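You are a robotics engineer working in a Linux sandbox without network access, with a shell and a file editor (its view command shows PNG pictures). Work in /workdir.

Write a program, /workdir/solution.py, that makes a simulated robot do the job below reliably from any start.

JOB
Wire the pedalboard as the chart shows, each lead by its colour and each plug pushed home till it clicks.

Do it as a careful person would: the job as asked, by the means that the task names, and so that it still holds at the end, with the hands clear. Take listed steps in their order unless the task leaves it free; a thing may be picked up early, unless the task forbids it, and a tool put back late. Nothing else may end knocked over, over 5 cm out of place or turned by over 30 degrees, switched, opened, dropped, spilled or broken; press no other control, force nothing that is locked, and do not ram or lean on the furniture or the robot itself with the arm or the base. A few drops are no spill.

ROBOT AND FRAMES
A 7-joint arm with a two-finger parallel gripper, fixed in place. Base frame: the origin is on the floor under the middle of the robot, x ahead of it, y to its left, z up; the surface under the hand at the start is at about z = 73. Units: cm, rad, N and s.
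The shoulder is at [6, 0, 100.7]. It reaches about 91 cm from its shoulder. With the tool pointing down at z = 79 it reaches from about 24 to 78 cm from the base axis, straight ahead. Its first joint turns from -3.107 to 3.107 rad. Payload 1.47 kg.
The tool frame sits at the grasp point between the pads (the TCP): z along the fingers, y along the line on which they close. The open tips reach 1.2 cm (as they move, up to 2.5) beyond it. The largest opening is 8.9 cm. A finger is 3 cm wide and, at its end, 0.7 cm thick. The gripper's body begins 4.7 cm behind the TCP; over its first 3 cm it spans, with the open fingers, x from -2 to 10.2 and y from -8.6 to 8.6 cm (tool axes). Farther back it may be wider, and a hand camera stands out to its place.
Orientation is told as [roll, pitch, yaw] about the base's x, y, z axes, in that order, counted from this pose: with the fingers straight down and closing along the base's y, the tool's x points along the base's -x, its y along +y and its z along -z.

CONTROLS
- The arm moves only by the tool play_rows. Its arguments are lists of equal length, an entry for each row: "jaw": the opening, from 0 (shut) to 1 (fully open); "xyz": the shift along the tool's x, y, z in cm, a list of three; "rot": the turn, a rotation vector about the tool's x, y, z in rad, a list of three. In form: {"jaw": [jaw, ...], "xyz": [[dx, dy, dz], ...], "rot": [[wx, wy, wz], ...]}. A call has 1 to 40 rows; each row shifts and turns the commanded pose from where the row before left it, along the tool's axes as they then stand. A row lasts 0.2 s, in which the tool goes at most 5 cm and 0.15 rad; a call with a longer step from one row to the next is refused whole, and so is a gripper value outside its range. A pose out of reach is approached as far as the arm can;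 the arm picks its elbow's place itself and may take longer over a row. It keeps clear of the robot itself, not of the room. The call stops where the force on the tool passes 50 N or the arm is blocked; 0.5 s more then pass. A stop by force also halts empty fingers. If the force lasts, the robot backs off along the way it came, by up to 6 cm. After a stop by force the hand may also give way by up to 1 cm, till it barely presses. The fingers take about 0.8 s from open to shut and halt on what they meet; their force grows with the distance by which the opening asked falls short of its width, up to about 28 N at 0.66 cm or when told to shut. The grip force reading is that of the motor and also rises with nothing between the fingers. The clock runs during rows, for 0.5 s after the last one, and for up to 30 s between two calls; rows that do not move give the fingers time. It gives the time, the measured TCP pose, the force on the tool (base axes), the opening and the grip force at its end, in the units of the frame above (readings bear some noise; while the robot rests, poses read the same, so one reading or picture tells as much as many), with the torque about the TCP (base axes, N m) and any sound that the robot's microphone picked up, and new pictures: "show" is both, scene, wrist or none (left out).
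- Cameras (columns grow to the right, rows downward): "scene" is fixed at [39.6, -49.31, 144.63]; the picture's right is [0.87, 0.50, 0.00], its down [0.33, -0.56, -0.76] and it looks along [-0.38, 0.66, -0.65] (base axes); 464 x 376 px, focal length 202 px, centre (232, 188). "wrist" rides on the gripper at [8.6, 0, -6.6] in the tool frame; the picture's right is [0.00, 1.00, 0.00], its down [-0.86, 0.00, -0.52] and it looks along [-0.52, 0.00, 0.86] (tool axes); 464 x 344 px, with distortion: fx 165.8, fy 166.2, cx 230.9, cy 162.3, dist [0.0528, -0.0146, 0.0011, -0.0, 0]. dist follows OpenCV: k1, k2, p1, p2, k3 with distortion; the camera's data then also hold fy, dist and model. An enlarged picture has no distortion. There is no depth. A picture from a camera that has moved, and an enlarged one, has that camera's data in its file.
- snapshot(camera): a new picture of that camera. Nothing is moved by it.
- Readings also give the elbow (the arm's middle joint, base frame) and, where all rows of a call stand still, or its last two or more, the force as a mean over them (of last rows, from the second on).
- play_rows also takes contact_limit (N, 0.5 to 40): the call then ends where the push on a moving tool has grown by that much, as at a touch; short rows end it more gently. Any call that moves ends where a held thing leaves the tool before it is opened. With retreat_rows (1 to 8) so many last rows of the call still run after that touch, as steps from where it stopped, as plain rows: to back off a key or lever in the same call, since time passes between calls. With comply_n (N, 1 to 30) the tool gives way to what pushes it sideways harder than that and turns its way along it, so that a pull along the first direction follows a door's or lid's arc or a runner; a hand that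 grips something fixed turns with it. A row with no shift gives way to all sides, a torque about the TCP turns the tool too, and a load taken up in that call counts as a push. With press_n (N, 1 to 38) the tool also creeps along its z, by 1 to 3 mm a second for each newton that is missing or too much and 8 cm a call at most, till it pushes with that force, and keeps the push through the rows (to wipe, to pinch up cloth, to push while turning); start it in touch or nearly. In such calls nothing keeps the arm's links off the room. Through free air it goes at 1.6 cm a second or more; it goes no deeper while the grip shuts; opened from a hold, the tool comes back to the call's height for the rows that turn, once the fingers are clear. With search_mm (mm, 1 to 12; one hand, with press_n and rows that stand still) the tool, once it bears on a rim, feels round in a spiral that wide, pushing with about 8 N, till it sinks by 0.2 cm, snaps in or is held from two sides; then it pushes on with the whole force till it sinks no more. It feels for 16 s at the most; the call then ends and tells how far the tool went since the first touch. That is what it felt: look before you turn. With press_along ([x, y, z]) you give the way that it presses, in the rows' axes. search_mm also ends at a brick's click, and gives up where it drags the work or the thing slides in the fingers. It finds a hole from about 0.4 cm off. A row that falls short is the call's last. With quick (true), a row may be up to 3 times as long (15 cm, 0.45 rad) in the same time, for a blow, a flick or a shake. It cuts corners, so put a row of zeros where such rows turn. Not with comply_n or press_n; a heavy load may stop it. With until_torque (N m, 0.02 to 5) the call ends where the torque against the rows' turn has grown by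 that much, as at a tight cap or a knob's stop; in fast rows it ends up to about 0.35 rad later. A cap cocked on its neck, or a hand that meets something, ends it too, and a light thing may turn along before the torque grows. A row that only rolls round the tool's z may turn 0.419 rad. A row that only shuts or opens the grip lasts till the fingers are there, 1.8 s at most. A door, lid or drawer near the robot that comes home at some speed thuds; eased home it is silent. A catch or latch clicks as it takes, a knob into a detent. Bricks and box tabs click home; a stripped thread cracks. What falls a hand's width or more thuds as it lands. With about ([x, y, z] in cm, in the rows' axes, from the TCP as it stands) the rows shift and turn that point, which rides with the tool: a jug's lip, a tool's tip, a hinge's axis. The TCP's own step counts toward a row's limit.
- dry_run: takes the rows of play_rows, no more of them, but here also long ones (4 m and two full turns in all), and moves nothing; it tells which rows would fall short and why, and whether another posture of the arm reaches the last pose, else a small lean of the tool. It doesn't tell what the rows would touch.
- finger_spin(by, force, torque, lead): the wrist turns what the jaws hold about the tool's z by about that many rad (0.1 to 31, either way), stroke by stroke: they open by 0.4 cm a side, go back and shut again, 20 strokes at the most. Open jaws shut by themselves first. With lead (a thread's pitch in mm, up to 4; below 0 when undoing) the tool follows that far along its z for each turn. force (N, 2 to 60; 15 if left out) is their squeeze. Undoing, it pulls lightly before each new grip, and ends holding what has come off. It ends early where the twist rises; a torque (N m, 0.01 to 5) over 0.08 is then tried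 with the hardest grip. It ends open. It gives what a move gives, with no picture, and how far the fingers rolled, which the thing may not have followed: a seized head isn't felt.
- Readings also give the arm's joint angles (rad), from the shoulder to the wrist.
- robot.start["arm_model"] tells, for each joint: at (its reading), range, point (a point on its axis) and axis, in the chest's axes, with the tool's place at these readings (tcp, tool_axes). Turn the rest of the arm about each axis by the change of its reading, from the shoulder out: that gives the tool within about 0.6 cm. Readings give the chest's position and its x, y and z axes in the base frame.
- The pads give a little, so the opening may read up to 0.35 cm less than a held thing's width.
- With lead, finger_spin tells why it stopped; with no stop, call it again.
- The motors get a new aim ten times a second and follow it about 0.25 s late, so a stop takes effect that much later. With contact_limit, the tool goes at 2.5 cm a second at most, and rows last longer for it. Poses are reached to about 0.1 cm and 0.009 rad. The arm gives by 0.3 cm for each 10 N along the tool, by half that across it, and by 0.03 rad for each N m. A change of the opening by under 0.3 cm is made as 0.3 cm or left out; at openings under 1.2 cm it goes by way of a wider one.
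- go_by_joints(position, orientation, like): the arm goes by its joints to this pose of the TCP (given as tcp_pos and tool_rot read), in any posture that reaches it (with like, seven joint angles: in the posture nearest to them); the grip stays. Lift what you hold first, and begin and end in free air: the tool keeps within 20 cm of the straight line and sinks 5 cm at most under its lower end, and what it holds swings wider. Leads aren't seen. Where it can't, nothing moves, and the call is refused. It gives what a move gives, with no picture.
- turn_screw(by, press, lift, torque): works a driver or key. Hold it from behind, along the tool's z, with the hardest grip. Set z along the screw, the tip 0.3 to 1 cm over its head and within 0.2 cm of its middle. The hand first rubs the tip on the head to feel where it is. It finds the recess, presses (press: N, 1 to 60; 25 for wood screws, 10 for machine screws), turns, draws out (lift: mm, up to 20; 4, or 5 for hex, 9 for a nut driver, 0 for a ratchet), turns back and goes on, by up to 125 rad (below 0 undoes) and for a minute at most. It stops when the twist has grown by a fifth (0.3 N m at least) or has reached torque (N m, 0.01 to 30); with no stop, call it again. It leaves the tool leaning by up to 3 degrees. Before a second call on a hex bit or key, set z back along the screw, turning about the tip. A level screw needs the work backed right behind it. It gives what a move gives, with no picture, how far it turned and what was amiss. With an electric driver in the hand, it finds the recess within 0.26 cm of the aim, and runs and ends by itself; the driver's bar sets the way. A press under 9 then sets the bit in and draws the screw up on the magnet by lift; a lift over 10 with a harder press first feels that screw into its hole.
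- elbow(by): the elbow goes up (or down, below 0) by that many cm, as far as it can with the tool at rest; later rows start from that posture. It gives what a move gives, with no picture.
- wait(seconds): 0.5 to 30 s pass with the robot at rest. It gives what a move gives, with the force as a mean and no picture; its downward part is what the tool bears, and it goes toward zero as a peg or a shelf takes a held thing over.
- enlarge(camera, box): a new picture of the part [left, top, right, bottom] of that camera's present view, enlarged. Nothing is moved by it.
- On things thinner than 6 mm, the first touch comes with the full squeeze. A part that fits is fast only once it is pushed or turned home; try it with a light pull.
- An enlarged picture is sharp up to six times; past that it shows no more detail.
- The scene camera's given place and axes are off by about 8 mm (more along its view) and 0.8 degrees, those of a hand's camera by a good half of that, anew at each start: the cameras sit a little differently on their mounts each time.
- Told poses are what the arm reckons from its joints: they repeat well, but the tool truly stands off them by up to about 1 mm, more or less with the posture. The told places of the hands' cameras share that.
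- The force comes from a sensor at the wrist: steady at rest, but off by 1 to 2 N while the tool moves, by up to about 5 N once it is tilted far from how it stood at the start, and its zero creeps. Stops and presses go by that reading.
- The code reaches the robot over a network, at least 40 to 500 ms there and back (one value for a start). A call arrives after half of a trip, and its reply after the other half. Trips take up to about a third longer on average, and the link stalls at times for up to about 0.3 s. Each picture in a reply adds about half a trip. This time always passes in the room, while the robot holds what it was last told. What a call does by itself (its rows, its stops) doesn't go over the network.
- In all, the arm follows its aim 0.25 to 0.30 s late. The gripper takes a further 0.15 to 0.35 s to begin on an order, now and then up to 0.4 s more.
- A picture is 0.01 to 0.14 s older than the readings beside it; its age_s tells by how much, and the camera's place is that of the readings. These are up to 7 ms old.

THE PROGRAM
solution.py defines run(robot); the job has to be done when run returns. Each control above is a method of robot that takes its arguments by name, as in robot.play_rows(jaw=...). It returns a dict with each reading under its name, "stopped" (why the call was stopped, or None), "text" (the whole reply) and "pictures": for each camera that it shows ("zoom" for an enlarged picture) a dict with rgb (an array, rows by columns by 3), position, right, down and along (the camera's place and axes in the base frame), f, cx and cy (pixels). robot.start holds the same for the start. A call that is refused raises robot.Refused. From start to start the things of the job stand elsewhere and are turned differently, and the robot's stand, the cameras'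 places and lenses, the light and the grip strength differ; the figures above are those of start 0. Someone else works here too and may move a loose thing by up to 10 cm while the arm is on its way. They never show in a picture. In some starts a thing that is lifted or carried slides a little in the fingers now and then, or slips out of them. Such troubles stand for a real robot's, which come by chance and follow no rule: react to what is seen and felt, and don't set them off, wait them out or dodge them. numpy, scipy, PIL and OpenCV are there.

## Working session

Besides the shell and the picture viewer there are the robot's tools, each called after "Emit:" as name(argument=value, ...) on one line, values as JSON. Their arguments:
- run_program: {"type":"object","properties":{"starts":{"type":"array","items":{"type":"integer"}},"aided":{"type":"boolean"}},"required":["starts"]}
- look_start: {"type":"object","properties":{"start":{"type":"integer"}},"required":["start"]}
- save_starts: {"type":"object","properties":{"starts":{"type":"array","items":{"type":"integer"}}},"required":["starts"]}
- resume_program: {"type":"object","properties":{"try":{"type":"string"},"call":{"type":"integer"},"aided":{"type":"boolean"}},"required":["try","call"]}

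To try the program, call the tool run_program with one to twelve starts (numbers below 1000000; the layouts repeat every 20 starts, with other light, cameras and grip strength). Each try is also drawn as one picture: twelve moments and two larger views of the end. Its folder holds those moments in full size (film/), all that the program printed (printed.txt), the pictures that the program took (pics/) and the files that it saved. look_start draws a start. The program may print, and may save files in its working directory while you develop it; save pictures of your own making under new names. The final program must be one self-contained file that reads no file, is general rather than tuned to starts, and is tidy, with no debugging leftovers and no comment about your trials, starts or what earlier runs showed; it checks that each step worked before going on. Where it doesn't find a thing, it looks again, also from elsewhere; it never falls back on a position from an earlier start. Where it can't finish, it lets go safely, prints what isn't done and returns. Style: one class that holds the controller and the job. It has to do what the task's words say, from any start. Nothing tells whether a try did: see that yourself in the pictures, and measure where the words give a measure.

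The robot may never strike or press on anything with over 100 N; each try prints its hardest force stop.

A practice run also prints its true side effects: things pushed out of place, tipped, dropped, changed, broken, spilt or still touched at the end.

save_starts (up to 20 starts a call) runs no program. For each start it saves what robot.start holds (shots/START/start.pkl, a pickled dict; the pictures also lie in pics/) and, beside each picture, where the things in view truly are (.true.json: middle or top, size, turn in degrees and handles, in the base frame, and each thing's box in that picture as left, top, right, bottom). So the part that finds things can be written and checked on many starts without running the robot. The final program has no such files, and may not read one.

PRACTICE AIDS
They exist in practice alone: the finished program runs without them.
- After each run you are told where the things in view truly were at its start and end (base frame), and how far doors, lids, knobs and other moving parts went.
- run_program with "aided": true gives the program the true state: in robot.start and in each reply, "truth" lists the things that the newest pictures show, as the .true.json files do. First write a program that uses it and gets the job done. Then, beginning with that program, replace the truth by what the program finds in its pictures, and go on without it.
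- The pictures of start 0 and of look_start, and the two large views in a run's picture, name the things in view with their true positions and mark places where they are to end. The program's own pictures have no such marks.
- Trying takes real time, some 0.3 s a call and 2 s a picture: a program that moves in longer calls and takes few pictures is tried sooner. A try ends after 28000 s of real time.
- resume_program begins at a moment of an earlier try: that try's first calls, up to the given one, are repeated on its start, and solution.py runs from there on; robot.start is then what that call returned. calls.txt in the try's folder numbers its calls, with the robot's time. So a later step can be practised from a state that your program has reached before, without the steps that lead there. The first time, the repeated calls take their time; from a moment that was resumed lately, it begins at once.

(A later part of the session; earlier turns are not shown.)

```bash
cd /workdir/dev; wc -l job.py; cat job.py
```

```text
991 job.py
"""Wire the pedalboard as its chart shows. Units are cm, rad and N."""
from types import SimpleNamespace as Record

import cv2
import numpy as np
from scipy.ndimage import gaussian_filter1d, map_coordinates
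from scipy.optimize import least_squares, minimize
from scipy.spatial.transform import Rotation

# The board's frame: origin in the middle of the row of sockets, x into the boxes, y to the left, z up.
BOXES = ("orange", "black", "green", "blue")
BOX_Y = (15.9, 5.3, -5.3, -15.9)
SOCKETS = np.array([[0.0, y + dy, 0.0] for y in BOX_Y for dy in (3.0, 0.0, -3.0)])
TAKES_JACK = [box != "black" and i != 1 for box in BOXES for i in range(3)]
MAT_Z, BOX_TOP, KNOB_TOP = -4.8, 2.6, 4.1
USUAL_SOCKET_HEIGHT = 78.8
BOARD_SECTION = [(0.0, z) for z in np.linspace(MAT_Z, BOX_TOP, 9)] + [(x, KNOB_TOP) for x in np.arange(1.1, 13.0, 1.5)]
BOARD_POINTS = np.array([[x, y, z] for x, z in BOARD_SECTION for y in np.arange(-21.5, 21.6, 0.5)])
CHART_FOOT, CHART_SLOPE = np.array([13.6, 0.0, MAT_Z]), np.array([0.583, 0.0, 0.813])

# The plugs: the pin's length, the length and radius of the coloured body behind it, and the cord's radius.
JACK = Record(pin=3.0, length=3.2, radius=0.67, cord=0.28)
POWER = Record(pin=0.95, length=2.4, radius=0.55, cord=0.18)
BOOT, STEM_RADIUS = 0.85, 0.33

# Hue, its tolerance and the least saturation.
BOX_HUES = {"orange": (21, 9, 0.62), "green": (135, 30, 0.35), "blue": (218, 16, 0.5)}
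LEAD_HUES = {"red": (2, 11, 0.4), "yellow": (54, 14, 0.38), "blue": (217, 16, 0.33), "purple": (273, 20, 0.27)}

FULL_OPENING = 8.88
FINGERTIPS = 2.5
GRIP_SETBACK = 1.95
SHOULDER = np.array([6.0, 0.0, 100.7])
OUT_OF_REACH = "out of reach"
CAMERA = np.array([8.6, 0.0, -6.6])
POINTING_DOWN = np.diag([-1.0, 1.0, -1.0])
UP = np.array([0.0, 0.0, 1.0])


class Trouble(Exception):
    """A step did not work."""


def turn(yaw=0.0, pitch=0.0, roll=0.0):
    return Rotation.from_euler("xyz", [roll, pitch, yaw]).as_matrix()


def wrap(angle):
    return (angle + np.pi) % (2 * np.pi) - np.pi


def ramp(value, middle, width):
    """A soft step from 0 to 1."""
    return np.clip((value - middle) / width + 0.5, 0.0, 1.0).astype(np.float32)


def hue_map(rgb, hue, tolerance, saturation):
    """How well each pixel has a colour, from 0 to 1."""
    hsv = cv2.cvtColor(np.asarray(rgb, np.float32) / 255, cv2.COLOR_RGB2HSV)
    off = np.abs((hsv[..., 0] - hue + 180) % 360 - 180)
    return ramp(-off, -tolerance, 6) * ramp(hsv[..., 1], saturation, 0.15) * ramp(hsv[..., 2], 0.08, 0.08)


def plane(origin, across, down, columns, rows):
    """The points of a grid in space, as rows by columns by 3."""
    return origin + columns[None, :, None] * np.asarray(across) + rows[:, None, None] * np.asarray(down)


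def zone(heading, first, last, right, left, cell):
    """A filter that averages over a rectangle, given along and across a heading."""
    span = np.arange(-32, 33) * cell
    along, across, _ = np.moveaxis(plane(np.zeros(3), [1, 0, 0], [0, 1, 0], span, span) @ turn(heading), -1, 0)
    inside = (along > first) & (along < last) & (across > right) & (across < left)
    return (inside / inside.sum()).astype(np.float32)


def heading_of(vector):
    return np.arctan2(vector[1], vector[0])


def apart(plug, other):
    return np.linalg.norm(plug.centre[:2] - other.centre[:2])


def axis_of(plug):
    return turn(plug.heading, plug.pitch)[:, 0]


def gap_to_hand(points, opening):
    """How far points in the tool's frame lie outside the gripper."""
    x, y, height = points[:, 0], np.abs(points[:, 1]), -points[:, 2]
    outer = np.interp(height, [-FINGERTIPS, -0.7, 1.67, 2.9, 4.0, 4.7],
                      [opening / 2 + 0.7, opening / 2 + 1.3, 2.8, 4.0, 6.0, 6.5])
    to_fingers = np.max([np.abs(x) - 1.6, (y - outer) * np.where(height > 1.67, 0.6, 1.0), opening / 2 - y,
                         -FINGERTIPS - height], 0)
    return np.minimum(to_fingers, np.max([-2.2 - x, x - 11.0, y - 6.5, 4.4 - height], 0))


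def peak(score):
    """The highest value of a map and its (column, row), to a fraction of a cell."""
    row, column = np.unravel_index(np.argmax(score), score.shape)
    place = np.array([column, row], float)
    for axis, line, at in ((0, score[row], column), (1, score[:, column], row)):
        if 0 < at < len(line) - 1:
            a, b, c = line[at - 1:at + 2]
            place[axis] += 0.5 * (a - c) / min(a - 2 * b + c, -1e-9)
    return float(score[row, column]), place


class PedalboardJob:
    """The controller and the job."""

    def __init__(self, robot):
        self.robot = robot
        self.mount = np.zeros(6)
        self.origin, self.yaw, self.height = np.zeros(3), 0.0, USUAL_SOCKET_HEIGHT
        self.jaw = 1.0
        self.grey = np.full(3, 120.0)
        self.leads = []
        self.held = None
        self.clicked = False
        self.read(robot.start)
        self.aim, self.aim_axes = self.tcp, self.axes
        self.lens = lens = self.view(robot.start["pictures"]["wrist"])
        lens.position, lens.axes, lens.tool = (lens.position - self.tcp) @ self.axes, self.axes.T @ lens.axes, np.eye(3)

    # ------------------------------------------------------------------ frames

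    def place(self, point):
        """From the board's frame to the base frame."""
        return self.origin + np.asarray(point, float) @ turn(self.yaw).T

    def local(self, point):
        """From the base frame to the board's frame."""
        return (np.asarray(point, float) - self.origin) @ turn(self.yaw)

    def facing(self, heading=0.0, pitch=0.0, roll=0.0):
        """The tool's axes, with the camera behind the fingers and the heading counted from the board's x."""
        return turn(self.yaw + heading, pitch, roll) @ POINTING_DOWN

    # ------------------------------------------------------------------ moving

    def read(self, reply):
        self.reply = reply
        self.tcp = np.array(reply["tcp_pos"], float)
        self.axes = turn(*reply["tool_rot"][::-1]) @ POINTING_DOWN
        self.force = np.array(reply["wrist_force"], float)
        self.opening = reply["opening"]
        self.clicked |= any(sound in str(reply.get("heard")) for sound in ("snap", "click"))
        return reply

    def rows(self, poses, step, swing):
        """Rows that lead through some poses in straight lines, from the pose last asked for."""
        rows, at, axes = [], self.aim, self.aim_axes
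        for position, goal in poses:
            spin = Rotation.from_matrix(axes.T @ goal).as_rotvec()
            count = int(max(1, np.ceil(np.linalg.norm(position - at) / step), np.ceil(np.linalg.norm(spin) / swing)))
            shift = (position - at) / count
            for _ in range(count):
                rows.append(((axes.T @ shift).tolist(), (spin / count).tolist()))
                axes = axes @ Rotation.from_rotvec(spin / count).as_matrix()
            at, axes = position, goal
        return rows

    def arguments(self, rows):
        return dict(jaw=[self.jaw] * len(rows), xyz=[row[0] for row in rows], rot=[row[1] for row in rows])

    def follow(self, poses, step=3.0, swing=0.13, **options):
        """Go through some poses; tells why the arm stopped early, or None."""
        rows = self.rows(poses, step, swing)
        for first in range(0, len(rows), 40):
            reply = self.read(self.robot.play_rows(**self.arguments(rows[first:first + 40]), **options))
            if reply["stopped"] or OUT_OF_REACH in reply["text"]:
                self.aim, self.aim_axes = self.tcp, self.axes
                return reply["stopped"] or OUT_OF_REACH
        self.aim, self.aim_axes = poses[-1]
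        return None

    def go(self, position, axes=None, **options):
        return self.follow([(np.asarray(position, float), self.aim_axes if axes is None else axes)], **options)

    def feel_way(self, position, axes, limit, step):
        """Go to a pose unless something lasting is in the way; tells whether the hand got there."""
        before = self.force
        for _ in range(4):
            stopped = self.go(position, axes, step=step, swing=0.12, contact_limit=limit)
            if not stopped:
                return True
            if stopped == OUT_OF_REACH or np.linalg.norm(self.force - before) > 0.6 * limit:
                break
        return False

    def can_follow(self, poses):
        return "short" not in self.robot.dry_run(**self.arguments(self.rows(poses, 8.0, 0.4)))["text"]

    def open_to(self, width):
        self.jaw = width / FULL_OPENING
        self.go(self.aim)

    def bearing(self, position):
        """The direction from the shoulder to a place, counted from the board's x."""
        return wrap(heading_of(position - SHOULDER) - self.yaw)

    def travel(self, position, heading, side, pitch=0.0, roll=0.0):
        """With an empty hand, go high over the work to a pose.

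        The hand faces the board near either end of its last joint's range; side, 1 or -1, tells which end.
        """
        safe = self.origin[2] + 14.0
        if self.tcp[2] < safe - 0.5:
            self.go([*self.aim[:2], safe])
        above = np.array([*position[:2], max(position[2], safe)])
        wrist, joints = side * np.pi + self.bearing(above) - heading, self.reply["joint angles"]
        if abs(joints[6] - wrist) > 2.4 or abs(joints[2]) > 0.7:
            self.wind_wrist(above, np.clip(wrist, -2.7, 2.7))
        axes = self.facing(heading, pitch, roll)
        stopped = self.follow([(above, axes), (position, axes)], step=4.0)
        if stopped and stopped != OUT_OF_REACH:
            raise Trouble(f"the arm was stopped on its way ({stopped})")

    def wind_wrist(self, near, angle):
        """Go by the joints to an easy posture near a place, with the elbow up and the last joint at an angle."""
        azimuth = heading_of(near - SHOULDER)
        distance = np.clip(np.linalg.norm((near - SHOULDER)[:2]), 36.0, 55.0)
        yaw = float(wrap(azimuth - angle - np.pi))
        for rise in (0.0, 4.0, 10.0, 16.0):
            position = np.array([*(SHOULDER + distance * turn(azimuth)[:, 0])[:2], near[2] + rise])
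            if rise:
                self.go([*self.aim[:2], max(self.aim[2], position[2])])
            try:
                self.read(self.robot.go_by_joints(position=position.tolist(), orientation=[0.0, 0.0, yaw],
                                                  like=[float(azimuth), -0.1, 0.0, 2.1, 0.0, 1.1, float(angle)]))
            except self.robot.Refused:
                continue
            arrived = position, turn(yaw) @ POINTING_DOWN
            self.aim, self.aim_axes = (self.tcp, self.axes) if self.reply["stopped"] else arrived
            return
        raise Trouble("the wrist could not be wound round")

    def put_camera(self, point, heading=0.0, pitch=0.0, roll=0.0, slack=0.3):
        """Bring the hand's camera to a point of the board's frame. The heading may give way by the slack."""
        side = 1 if self.reply["joint angles"][6] > 0 else -1
        position = self.place(point) - self.facing(heading, pitch, roll) @ CAMERA
        excess = side * (self.bearing(position) - heading) + 0.2
        if excess > slack:
            side = -side
        heading += side * max(side * (self.bearing(position) - heading) + 0.2, 0.0)
        self.travel(self.place(point) - self.facing(heading, pitch, roll) @ CAMERA, heading, side, pitch, roll)

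    # ------------------------------------------------------------------ seeing

    def view(self, picture, on_hand=True):
        u, _, vt = np.linalg.svd(np.array([picture["right"], picture["down"], picture["along"]]).T)
        return Record(rgb=picture["rgb"], position=np.array(picture["position"], float), axes=u @ vt,
                      focal=np.array([picture["f"], picture.get("fy", picture["f"])]),
                      centre=np.array([picture["cx"], picture["cy"]]), dist=picture.get("dist"),
                      tool=self.axes if on_hand else None)

    def camera(self, view, mount=None):
        """The place and axes of a view's camera, set right for how it sits on the hand."""
        if view.tool is None:
            return view.position, view.axes
        mount = self.mount if mount is None else mount
        return view.position + view.tool @ mount[:3], view.axes @ Rotation.from_rotvec(mount[3:]).as_matrix()

    def project(self, view, points, mount=None):
        position, axes = self.camera(view, mount)
        seen = (points - position) @ axes
        xy = seen[..., :2] / np.maximum(seen[..., 2:], 1e-3)
        if view.dist is not None:
            k1, k2, p1, p2, k3 = view.dist
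            x, y = np.clip(xy[..., :1], -2, 2), np.clip(xy[..., 1:], -2, 2)
            r2 = np.minimum(x * x + y * y, 3.5)
            skew = np.concatenate([2 * p1 * x * y + p2 * (r2 + 2 * x * x), p1 * (r2 + 2 * y * y) + 2 * p2 * x * y], -1)
            xy = xy * (1 + r2 * (k1 + r2 * (k2 + r2 * k3))) + skew
        return xy * view.focal + view.centre

    def sample(self, view, points, image=None):
        """What a view shows at a grid of points; zero outside the picture."""
        pixels = np.clip(self.project(view, points), -99, 9999).astype(np.float32)
        image = view.rgb if image is None else image
        return cv2.remap(image.astype(np.float32), pixels[..., 0], pixels[..., 1], cv2.INTER_LINEAR)

    def shows(self, view, points, margin=0):
        pixels = self.project(view, points)
        return np.all((pixels >= margin) & (pixels <= np.array(view.rgb.shape[1::-1]) - 1 - margin), axis=-1)

    def snapshot(self, camera="wrist"):
        return self.view(self.robot.snapshot(camera=camera)["pictures"][camera], camera == "wrist")

    def enlarge(self, points, margin=8):
        """An enlarged picture from the hand's camera of the part that holds these points."""
        pixels = self.project(self.lens, (np.asarray(points) - self.tcp) @ self.axes)
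        size = np.array(self.lens.rgb.shape[1::-1])
        low, high = np.clip(pixels.min(0) - margin, 0, size), np.clip(pixels.max(0) + margin, 0, size)
        half = np.maximum((high - low) / 2, size / 11)
        middle = np.clip((low + high) / 2, half, size - half)
        box = [int(round(edge)) for edge in (*(middle - half), *(middle + half))]
        return self.view(self.robot.enlarge(camera="wrist", box=box)["pictures"]["zoom"])

    # ------------------------------------------------------------------ the board

    def guess_board(self, views):
        """Take a rough pose of the board from the tops of its coloured boxes; tells whether they were seen."""
        span = np.arange(-110.0, 111.0)
        floor = plane(UP * (USUAL_SOCKET_HEIGHT + BOX_TOP), [1, 0, 0], [0, 1, 0], span, span)
        found = {name: sum(self.sample(view, floor, hue_map(view.rgb, *hue)) for view in views) / len(views)
                 for name, hue in BOX_HUES.items()}
        near = plane(np.zeros(3), [1, 0, 0], [0, 1, 0], span[82:-82], span[82:-82])
        yaws, scores = np.radians(np.arange(0, 360, 4)), []
< truncated lines 313-720 >
...[0] = np.clip(goal[0], -18.0, -12.0)
        self.hover(grip.position + 7.0 * UP, grip.heading, 1.6, lead.free[0])
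        axes = self.facing(grip.heading)
        self.feel_way(self.place(grip.position), axes, 5.0, 0.4)
        self.open_to(0.0)
        if self.opening > 0.1:
            self.feel_way(self.aim + UP, axes, 5.0, 0.4)
            self.feel_way(self.place(goal), axes, 5.0, 0.4)
            plug.centre = plug.centre + (self.local(self.tcp) - grip.position) * [1, 1, 0]
        self.release(2.0)
        lead.loose = [other for other in lead.loose if other is not plug] + [plug]

    # ------------------------------------------------------------------ carrying a plug

    def holding(self, centre, heading=0.0, roll=0.0):
        """The hand's pose that puts the held plug, level, at a point of the board's frame."""
        axes = turn(self.yaw + heading, 0.0, roll) @ turn(0.0, -self.held.pitch) @ POINTING_DOWN
        return self.place(centre) - axes @ self.held.centre, axes

    def way_over(self, centre, heading, height, roll=0.0):
        """Poses that draw the held plug back from the boxes, lift it and bring it over a place, at a height."""
        held, (over, axes) = self.held, self.holding([*centre[:2], height], heading, roll)
        tip = self.local(self.aim + self.aim_axes @ (held.centre - [held.kind.length / 2 + held.kind.pin, 0, 0]))
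        raised = self.aim - self.aim_axes[:, 2] * (0.8 if tip[2] < -2 else 0.0)
        back = raised + turn(self.yaw)[:, 0] * (min(-4.5 - tip[0], 0.0) if abs(tip[1]) < 23 else 0.0)
        lifted = np.array([*(back - self.aim_axes[:, 2])[:2], max(over[2], back[2])])
        parts = np.linspace(0, 1, int(abs(heading - held.heading) / 2.0) + 2)[1:-1]
        between = [(lifted + part * (over - lifted), self.facing(held.heading + part * (heading - held.heading)))
                   for part in parts]
        return [(place, self.aim_axes) for place in (raised, back, lifted)] + between + [(over, axes)]

    def move_held(self, poses):
        for position, axes in poses:
            if np.allclose(position, self.aim) and np.allclose(axes, self.aim_axes):
                continue
            arrived = self.feel_way(position, axes, 8.0, 0.5)
            self.held.heading += wrap(heading_of(-self.aim_axes[:, 0]) - self.yaw - self.held.heading)
            if self.opening < 1.4 * self.held.kind.radius:
                self.note_held(self.local(self.tcp))
                self.held = None
                raise Trouble("the plug slipped out of the fingers")
            if not arrived:
                raise Trouble("the plug was held up on its way")

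    def note_held(self, point):
        """Expect the held plug on the mat under a point."""
        lead = self.held.lead
        lead.last = Record(lead=lead, centre=np.array([*point[:2], MAT_Z + lead.kind.radius]), view=None,
                           heading=wrap(self.held.heading), pitch=0.0)
        lead.loose.append(lead.last)

    def release(self, width):
        """Take any push off, open the fingers and rise."""
        self.go(self.tcp)
        self.open_to(width)
        self.held = None
        back = self.aim + 0.2 * self.aim_axes[:, 0]
        self.follow([(back, self.aim_axes), (back - 6.0 * self.aim_axes[:, 2], self.aim_axes)], step=1.5)

    def put_back(self):
        """Lay the held plug on the mat where it was taken, but clear of the boxes."""
        held, was = self.held, self.held.lead.last
        centre = np.array([np.clip(was.centre[0], -17.0, -5.5 - held.kind.pin), was.centre[1], MAT_Z + held.kind.radius])
        try:
            low = self.local(self.tcp)[2] < 0 and np.linalg.norm(self.local(self.tcp) - centre) < 8
            self.move_held(self.way_over(centre, was.heading, -2.5 if low else 3.0))
        except Trouble:
            if not self.held:
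                return
        here = self.local(self.aim + self.aim_axes @ held.centre)
        self.feel_way(self.aim + (centre[2] + 0.1 - here[2]) * UP, self.aim_axes, 4.0, 0.4)
        self.note_held(here)
        self.release(2 * held.kind.radius + 0.8)

    def ready_for(self, socket):
        """Where the held plug's middle waits in front of a socket."""
        return SOCKETS[socket] - [self.held.kind.length / 2 + self.held.kind.pin + 1.4, 0.0, 0.0]

    def carry_to(self, socket):
        """Bring the held plug in line with its socket, a little short of it; gives the hand's roll about the plug.

        Near the end of the wrist's range a roll helps it; failing that, the hand turns the long way round.
        """
        ready, side = self.ready_for(socket), np.sign(self.reply["joint angles"][6])
        for heading, roll in ((0.0, 0.0), (0.0, 0.15 * side), (0.0, 0.3 * side), (2 * np.pi * side, 0.0)):
            way = self.way_over(ready - [2.6, 0.0, 0.0], heading, 3.0, roll)
            way += [self.holding(point, 0.0, roll) for point in (ready + 3.0 * UP, ready)]
            if self.can_follow(way + [self.holding(point, -0.04 * side, roll) for point in (ready, SOCKETS[socket])]):
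                self.move_held(way)
                return roll
        raise Trouble("the arm cannot bring the plug to its socket")

    def look_ahead(self):
        """A picture along the held plug, from its cord to what lies before its tip."""
        front = self.held.kind.length / 2 + self.held.kind.pin + 1.4
        corners = [[x, y, z] for x, z in ((3.5, 0.0), (-front, -1.8)) for y in (-2.0, 2.0)]
        return self.enlarge(self.tcp + (self.held.taken + corners) @ self.axes.T, margin=0)

    def held_marks(self):
        """The circles where the held plug's cord ends and where its body ends: middle in the hand, and radius."""
        kind, centre = self.held.kind, self.held.taken
        return (centre + [kind.length / 2 + BOOT, 0, 0], kind.cord), (centre - [kind.length / 2, 0, 0], kind.radius)

    def held_edges(self, view):
        """How far ahead of their due places the two marks of the held plug appear."""
        view = Record(**{**vars(view), "position": self.lens.position, "axes": self.lens.axes, "tool": self.lens.tool})
        ahead, angles, changes = np.arange(-0.8, 0.8, 0.02), np.linspace(-1.0, 1.0, 11), []
        for (middle, radius), arc in zip(self.held_marks(), (0.5, 0.9)):
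            rim = middle + radius * np.c_[0 * angles, np.sin(arc * angles), -np.cos(arc * angles)]
            shade = np.log(self.sample(view, rim - ahead[:, None, None] * [1, 0, 0]) + 12)
            changes.append(gaussian_filter1d(shade, 2.5, axis=0, order=1))
        cord_end = ahead[0] + 0.02 * peak(-changes[0].mean((1, 2))[None])[1][0]
        front = np.linalg.norm(changes[1], axis=-1).mean(1) * (1 - 0.5 * ramp(ahead, cord_end + 0.28, 0.2))
        return cord_end, ahead[0] + 0.02 * peak(front[None])[1][0]

    def follow_slide(self, view):
        """Work out how the held plug has shifted along itself and tilted between the pads."""
        held, eye = self.held, self.camera(self.lens)[0]
        effects = [[1.0, radius + middle[0] * (eye[0] - middle[0]) / (middle[2] - radius - eye[2])]
                   for middle, radius in self.held_marks()]
        shift, pitch = np.linalg.solve(effects, np.subtract(self.held_edges(view), [0.0, held.stretch]))
        self._slide = shift, pitch
        held.pitch = pitch if abs(pitch) > 0.025 else 0.0
        ahead = shift - held.taken[0]
        held.centre = np.array([-ahead, 0.0, held.taken[2] + ahead * held.pitch])
        if abs(pitch) > 0.14 or ahead + held.kind.length / 2 + 2.6 * min(pitch, 0.0) < 1.55:
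            raise Trouble("the plug has slid too far in the fingers")

    # ------------------------------------------------------------------ plugging in

    def follow_socket(self, view, socket):
        """Find a socket's ring ahead of the held plug and follow the little that the board creeps; tells if found."""
        rings = self.ring_maps(view, (0.41 if TAKES_JACK[socket] else 0.36,), 1.3, 1.3, SOCKETS[socket, 1], 0.03)
        score, at = peak(rings.maps[0])
        eye, ring = self.local(self.camera(view)[0]), np.array([0.0, *(rings.corner + rings.cell * at)])
        crept = eye + (ring - eye) * eye[2] / (eye[2] - ring[2]) - SOCKETS[socket]
        self._ring = score, crept
        if score > 0.5:
            self.origin = self.place(crept)
        return score > 0.5

    def rock(self, socket):
        """Rock the pushed plug up and down about its socket's mouth, to free it where it binds."""
        mouth, across = self.place(SOCKETS[socket]), turn(self.yaw)[:, 1]
        tilts = [Rotation.from_rotvec(angle * across).as_matrix() for angle in (0.05, -0.05, 0.0)]
        self.follow([(mouth + tilt @ (self.aim - mouth), tilt @ self.aim_axes) for tilt in tilts], swing=0.015)

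    def push_home(self, socket, roll, rise):
        """Push the held plug straight into its socket, aimed higher by the rise; tells whether it clicked."""
        kind, forward = self.held.kind, turn(self.yaw)[:, 0]
        home, axes = self.holding(SOCKETS[socket] + [-kind.length / 2, 0.0, rise], 0.0, roll)
        shift = np.zeros(3)
        for gap in (0.8, 0.3):
            lag = self.aim - self.tcp
            shift = 0.5 * (shift + lag - (lag @ forward) * forward)
            self.go(home + shift - (kind.pin + gap) * forward, axes, step=0.3)
        rest, depth, push, self.clicked = self.force, -kind.pin - 0.2, 0.0, False
        while depth < 1.3 and push < 19.0 and not self.clicked:
            depth += np.clip((17.0 - push) / 28.0, 0.2, 0.6)
            if self.go(home + shift + depth * forward, axes, step=0.2):
                break
            push, reached = (rest - self.force) @ forward, (self.tcp - home) @ forward
            self._push = depth, (self.tcp - home) @ turn(self.yaw), (self.force - rest) @ turn(self.yaw)
            if push > 9.0 and reached < min(0.4 - kind.pin, -1.5):
                break
            if push > 17.5 and not self.clicked:
                self.rock(socket)
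                push = (rest - self.force) @ forward
        if not self.clicked:
            self.go(home + shift - (kind.pin + 1.4) * forward, axes, step=0.4)
        return self.clicked

    def plug_in(self, socket):
        """Bring the held plug home, aiming a little higher or lower where it does not go in."""
        lead, roll = self.held.lead, self.carry_to(socket)
        for rise in (0.0, 0.22, -0.22, 0.45):
            view = self.look_ahead()
            self.follow_slide(view)
            if not self.follow_socket(view, socket):
                self.put_back()
                self.find_board(self.overview())
                self.survey()
                raise Trouble("the socket was not where it had been")
            if self.push_home(socket, roll, rise):
                self.release(2 * lead.kind.radius + 0.8)
                lead.free.remove(socket)
                lead.plugged.append(socket)
                return
            self.move_held([self.holding(self.ready_for(socket), 0.0, roll)])
        raise Trouble("the plug did not click")

    # ------------------------------------------------------------------ the job

    def choose(self, lead):
        """The plug to take next, the one that leaves the hand most room, and the free socket nearest to it."""
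        if not lead.loose:
            self.survey()
        if not lead.loose:
            raise Trouble("no loose plug was found")
        plug = min(lead.loose, key=lambda plug: 100 * self.plan_grip(plug).cost + plug.centre[0])
        return plug, min(lead.free, key=lambda socket: abs(SOCKETS[socket, 1] - plug.centre[1]))

    def let_go(self):
        """After a step has failed: lay down what is held, or else open the fingers, and rise."""
        if self.held:
            self.put_back()
        if self.local(self.tcp)[2] < 4.0:
            self.release(max(self.opening, 2.0))

    def wire(self, lead):
        """Plug in the free ends of a lead, going on after mishaps."""
        misses = 0
        for _ in range(9):
            if not lead.free:
                return
            try:
                if misses == 2:
                    misses = 0
                    self.draw_out(lead)
                misses += 1
                plug, socket = self.choose(lead)
                self.take(self.close_look(plug, socket))
                misses = 0
                self.plug_in(socket)
            except Trouble as trouble:
                print(f"{lead.colour} lead: {trouble}")
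                self.let_go()

    def check_sockets(self):
        """Look at all plugs from up to three sides; one that is not seen at home counts as free again."""
        doubtful = [(lead, socket) for lead in self.leads for socket in lead.plugged]
        self._seat = []
        for x, share in ((-9.0, 0.8), (-5.0, 1.2), (-14.0, 0.5)):
            for side in (1, -1):
                near = [(lead, socket) for lead, socket in doubtful if side * SOCKETS[socket, 1] > 0]
                if not near:
                    continue
                self.put_camera([x, 11.0 * side * share, 17.0], slack=0.6)
                view = self.paint(self.enlarge(self.place([[x, side * y, 0.0] for x in (-8, 1) for y in (0, 20)])))
                for lead, socket in near:
                    outs = np.arange(-0.4, 2.5, 0.1)
                    scores = [self.plug_match(Record(lead=lead, heading=0.0, pitch=0.0, centre=SOCKETS[socket] - [
                        lead.kind.length / 2 + out, 0.0, 0.0]), [view]) for out in outs]
                    self._seat.append((socket, round(max(scores), 2), round(outs[np.argmax(scores)], 1)))
                    if max(scores) > 0.4 and outs[np.argmax(scores)] < 0.45:
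                        doubtful.remove((lead, socket))
        for lead, socket in doubtful:
            lead.plugged.remove(socket)
            lead.free.append(socket)

    def turn_of(self, lead):
        """Soft leads that lie where the stiff ones will arch go first, the other soft ones last."""
        aside = np.mean([abs(plug.centre[1]) for plug in lead.loose] or [40.0])
        return 1 if lead.kind is JACK else 0 if aside < 13 else 2, aside

    def wire_all(self):
        self.find_board([self.view(picture, name == "wrist") for name, picture in self.robot.start["pictures"].items()])
        self.read_chart()
        for _ in range(3):
            self.survey()
            for lead in sorted(self.leads, key=self.turn_of):
                self.wire(lead)
            self.check_sockets()
            if not any(lead.free for lead in self.leads):
                return

    def run(self):
        try:
            self.wire_all()
        except (Trouble, self.robot.Refused) as trouble:
            print(f"stopped: {trouble}")
            self.let_go()
        undone = [f"{lead.colour} lead, socket {socket + 1} from the left" for lead in self.leads for socket in lead.free]
        print("not done: " + ("; ".join(undone) or "all wiring") if undone or not self.leads else "all plugs are home")
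```

```bash
cd /workdir/dev; cat hooks.py exp2.py build.sh sh.py; ls /workdir /workdir/runs | head -80
```

```text
# ---- development wrapper (not part of the final program)
import pickle, time, sys, traceback, functools
class Spy:
    """Records every call and reply."""
    def __init__(s, robot):
        s._r=robot; s.start=robot.start; s.Refused=robot.Refused; s.log=[]; s.job=None; s.n=0; s.truth={}
    def __getattr__(s, name):
        f=getattr(s._r,name)
        def call(**k):
            s.n+=1
            fr=sys._getframe(1); stack=[]
            while fr and len(stack)<8:
                stack.append(fr.f_code.co_name); fr=fr.f_back
            r=f(**k); j=s.job
            s.log.append(dict(n=s.n,name=name,args=k,reply=r,stack=stack,origin=j.origin.copy(),yaw=j.yaw,mount=j.mount.copy(),tcp=j.tcp,axes=j.axes,note=dict(getattr(j,'_note',{}))))
            if r.get('stopped') and 'as much as was asked' not in r['stopped'] or r.get('heard') not in (None,'snap') or 'out of reach' in r['text']: print(f'   [{s.n}] t={r.get("time")} {stack[1:4]} heard={r.get("heard")} stopped={(r.get("stopped") or "")[:110]}')
            return r
        return call
    def save(s):
        pickle.dump(dict(start=s.start,log=s.log),open('log.pkl','wb'))
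np.set_printoptions(precision=2,suppress=True,linewidth=220)
class Dev(PedalboardJob):
    def truth(s,colour,near):
        for e in s.robot.log[::-1]:
            T=e['reply'].get('truth')
            if T:
                c=[(near-s.local(t['centre']),t.get('tilt',90)-90) for t in T if t['name'].startswith(colour) and 'plug' in t['name']]
                return min(c,key=lambda x:np.linalg.norm(x[0])) if c else ('-',)
        return ('-',)
    def t(s): return f"[{s.robot.n} t={s.reply['time']:.0f}]"
    def calibrate(s,sg):
        r=super().calibrate(sg); print(s.t(),'board',r,s.origin,round(s.yaw,4),s.mount.round(3).tolist()); return r
    def survey(s,*a,**k):
        super().survey(*a,**k); print(s.t(),'survey',' '.join(f"{l.colour[0]}{p.centre[:2].round(1)}h{p.heading:.1f}" for l in s.leads for p in l.loose))
    def close_look(s,*a):
        s._fits=()
        try: return super().close_look(*a)
        finally:
            if s._fits:
                f,g=s._fits; k=f.lead.kind; b=g if g.score>f.score+.15 else f
                print(s.t(),'fit',f.lead.colour,f.centre[:2],f"h{f.heading:.2f} s{f.score:.2f} | dz{g.centre[2]-f.centre[2]:.2f} p{g.pitch:.2f} s{g.score:.2f}",'err',*s.truth(f.lead.colour,b.centre+axis_of(b)*(k.pin-.8)/2))
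    def take(s,p):
        g=s.plan_grip(p)
        try: return super().take(p)
        finally: print(s.t(),f'  take roll {g.roll} gap {g.gap:.2f} open {s.opening}',s.local(s.tcp)-g.position,'j7',s.reply['joint angles'][6],f'stretch {s.held.stretch:.2f}' if s.held else '')
    def carry_to(s,so):
        n=s.robot.n; r=super().carry_to(so)
        dry=sum(e['name']=='dry_run' for e in s.robot.log[n:])
        print(s.t(),'  carry',so,'roll',r,'dry',dry,'open',s.opening,'q',np.round(s.reply['joint angles'],1)[[0,2,6]]); return r
    def put_back(s): print(s.t(),'  put back'); return super().put_back()
    def rock(s,so):
        f=s.force; super().rock(so); print(s.t(),'  rock',s._push[0].round(2),s._push[1],f@turn(s.yaw),'->',s.force@turn(s.yaw),s.clicked)
    def find_cord(s,l,n):
        g=super().find_cord(l,n); print(s.t(),'  cord near',n,g); return g
    def check_sockets(s):
        super().check_sockets(); print(s.t(),'seats',' '.join(f'{a}:{b}/{c}' for a,b,c in s._seat))
    def look_ahead(s):
        s._note={'held':s.held.taken.copy(),'colour':s.held.lead.colour}; v=super().look_ahead(); s._note={}; return v
    def follow_slide(s,v):
        try: super().follow_slide(v)
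        finally:
            k=s.held.kind; c=s.local(s.tcp+s.axes@(s.held.taken-[(k.pin-.8)/2,0,0]))
            print(s.t(),f'  slide {s._slide[0]:.2f} up {-np.degrees(s._slide[1]):.1f} truth err',*s.truth(s.held.lead.colour,c))
    def follow_socket(s,v,so):
        r=super().follow_socket(v,so); print(s.t(),f'  ring {s._ring[0]:.2f}',s._ring[1]); return r
    def push_home(s,so,roll,rise):
        n=s.robot.n; r=super().push_home(so,roll,rise); print(s.t(),'  push',so,r,rise,f'{s._push[0]:.2f}',*s._push[1:],'max',max(np.linalg.norm(e['reply']['wrist_force']) for e in s.robot.log[n:] if e['name']=='play_rows').round(1)); return r
def run(robot):
    import contextlib,io
    spy=Spy(robot); j=Dev(spy); spy.job=j
    with open('dev.txt','w') as f, contextlib.redirect_stdout(f):
        try: j.run()
        finally: spy.save()
    T=open('dev.txt').read().split('\n')
    print(T[-2],[t[:45] for t in T if ' lead: ' in t],'retries',sum('push' in t and 'False' in t for t in T),'rocks',sum(' rock ' in t for t in T))
#!/bin/sh
cd /workdir; cat dev/job.py dev/hooks.py dev/${1:-exp2}.py > solution.py; python3 -m py_compile solution.py && echo built
from lg import *
# python3 sh.py cols scale run:n,n,n run:lo-hi
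ims=[];lab=[]
for a in sys.argv[3:]:
    r,ns=a.split(':'); j,L=load(r); P=pics(L)
    for t in ns.split(','):
        lo,hi=(map(int,t.split('-')) if '-' in t else (int(t),int(t)))
        if hi==0: lo=hi=P[-1]['n']
        for e in P:
            if lo<=e['n']<=hi: ims.append(bgr(list(e['reply']['pictures'].values())[0]['rgb'])); lab.append(f"{r[4:]} {e['n']}")
mont(ims,'/workdir/dev/a.png',int(sys.argv[1]),float(sys.argv[2]),lab)
/workdir:
__pycache__
dev
pics
runs
shots
solution.py
start0

/workdir/runs:
002_start8
003_start8
004_start8
005_start8
006_start7
006_start8
007_start0
007_start1
007_start11
007_start12
007_start13
007_start14
007_start15
007_start18
007_start2
007_start5
007_start7
007_start9
008_start18
008_start7
009_start18
009_start7
010_start0
010_start1
010_start11
010_start2
010_start7
010_start8
011_start20
011_start22
011_start23
011_start24
011_start27
011_start30
012_start20
012_start22
012_start27
012_start43
012_start46
012_start56
```

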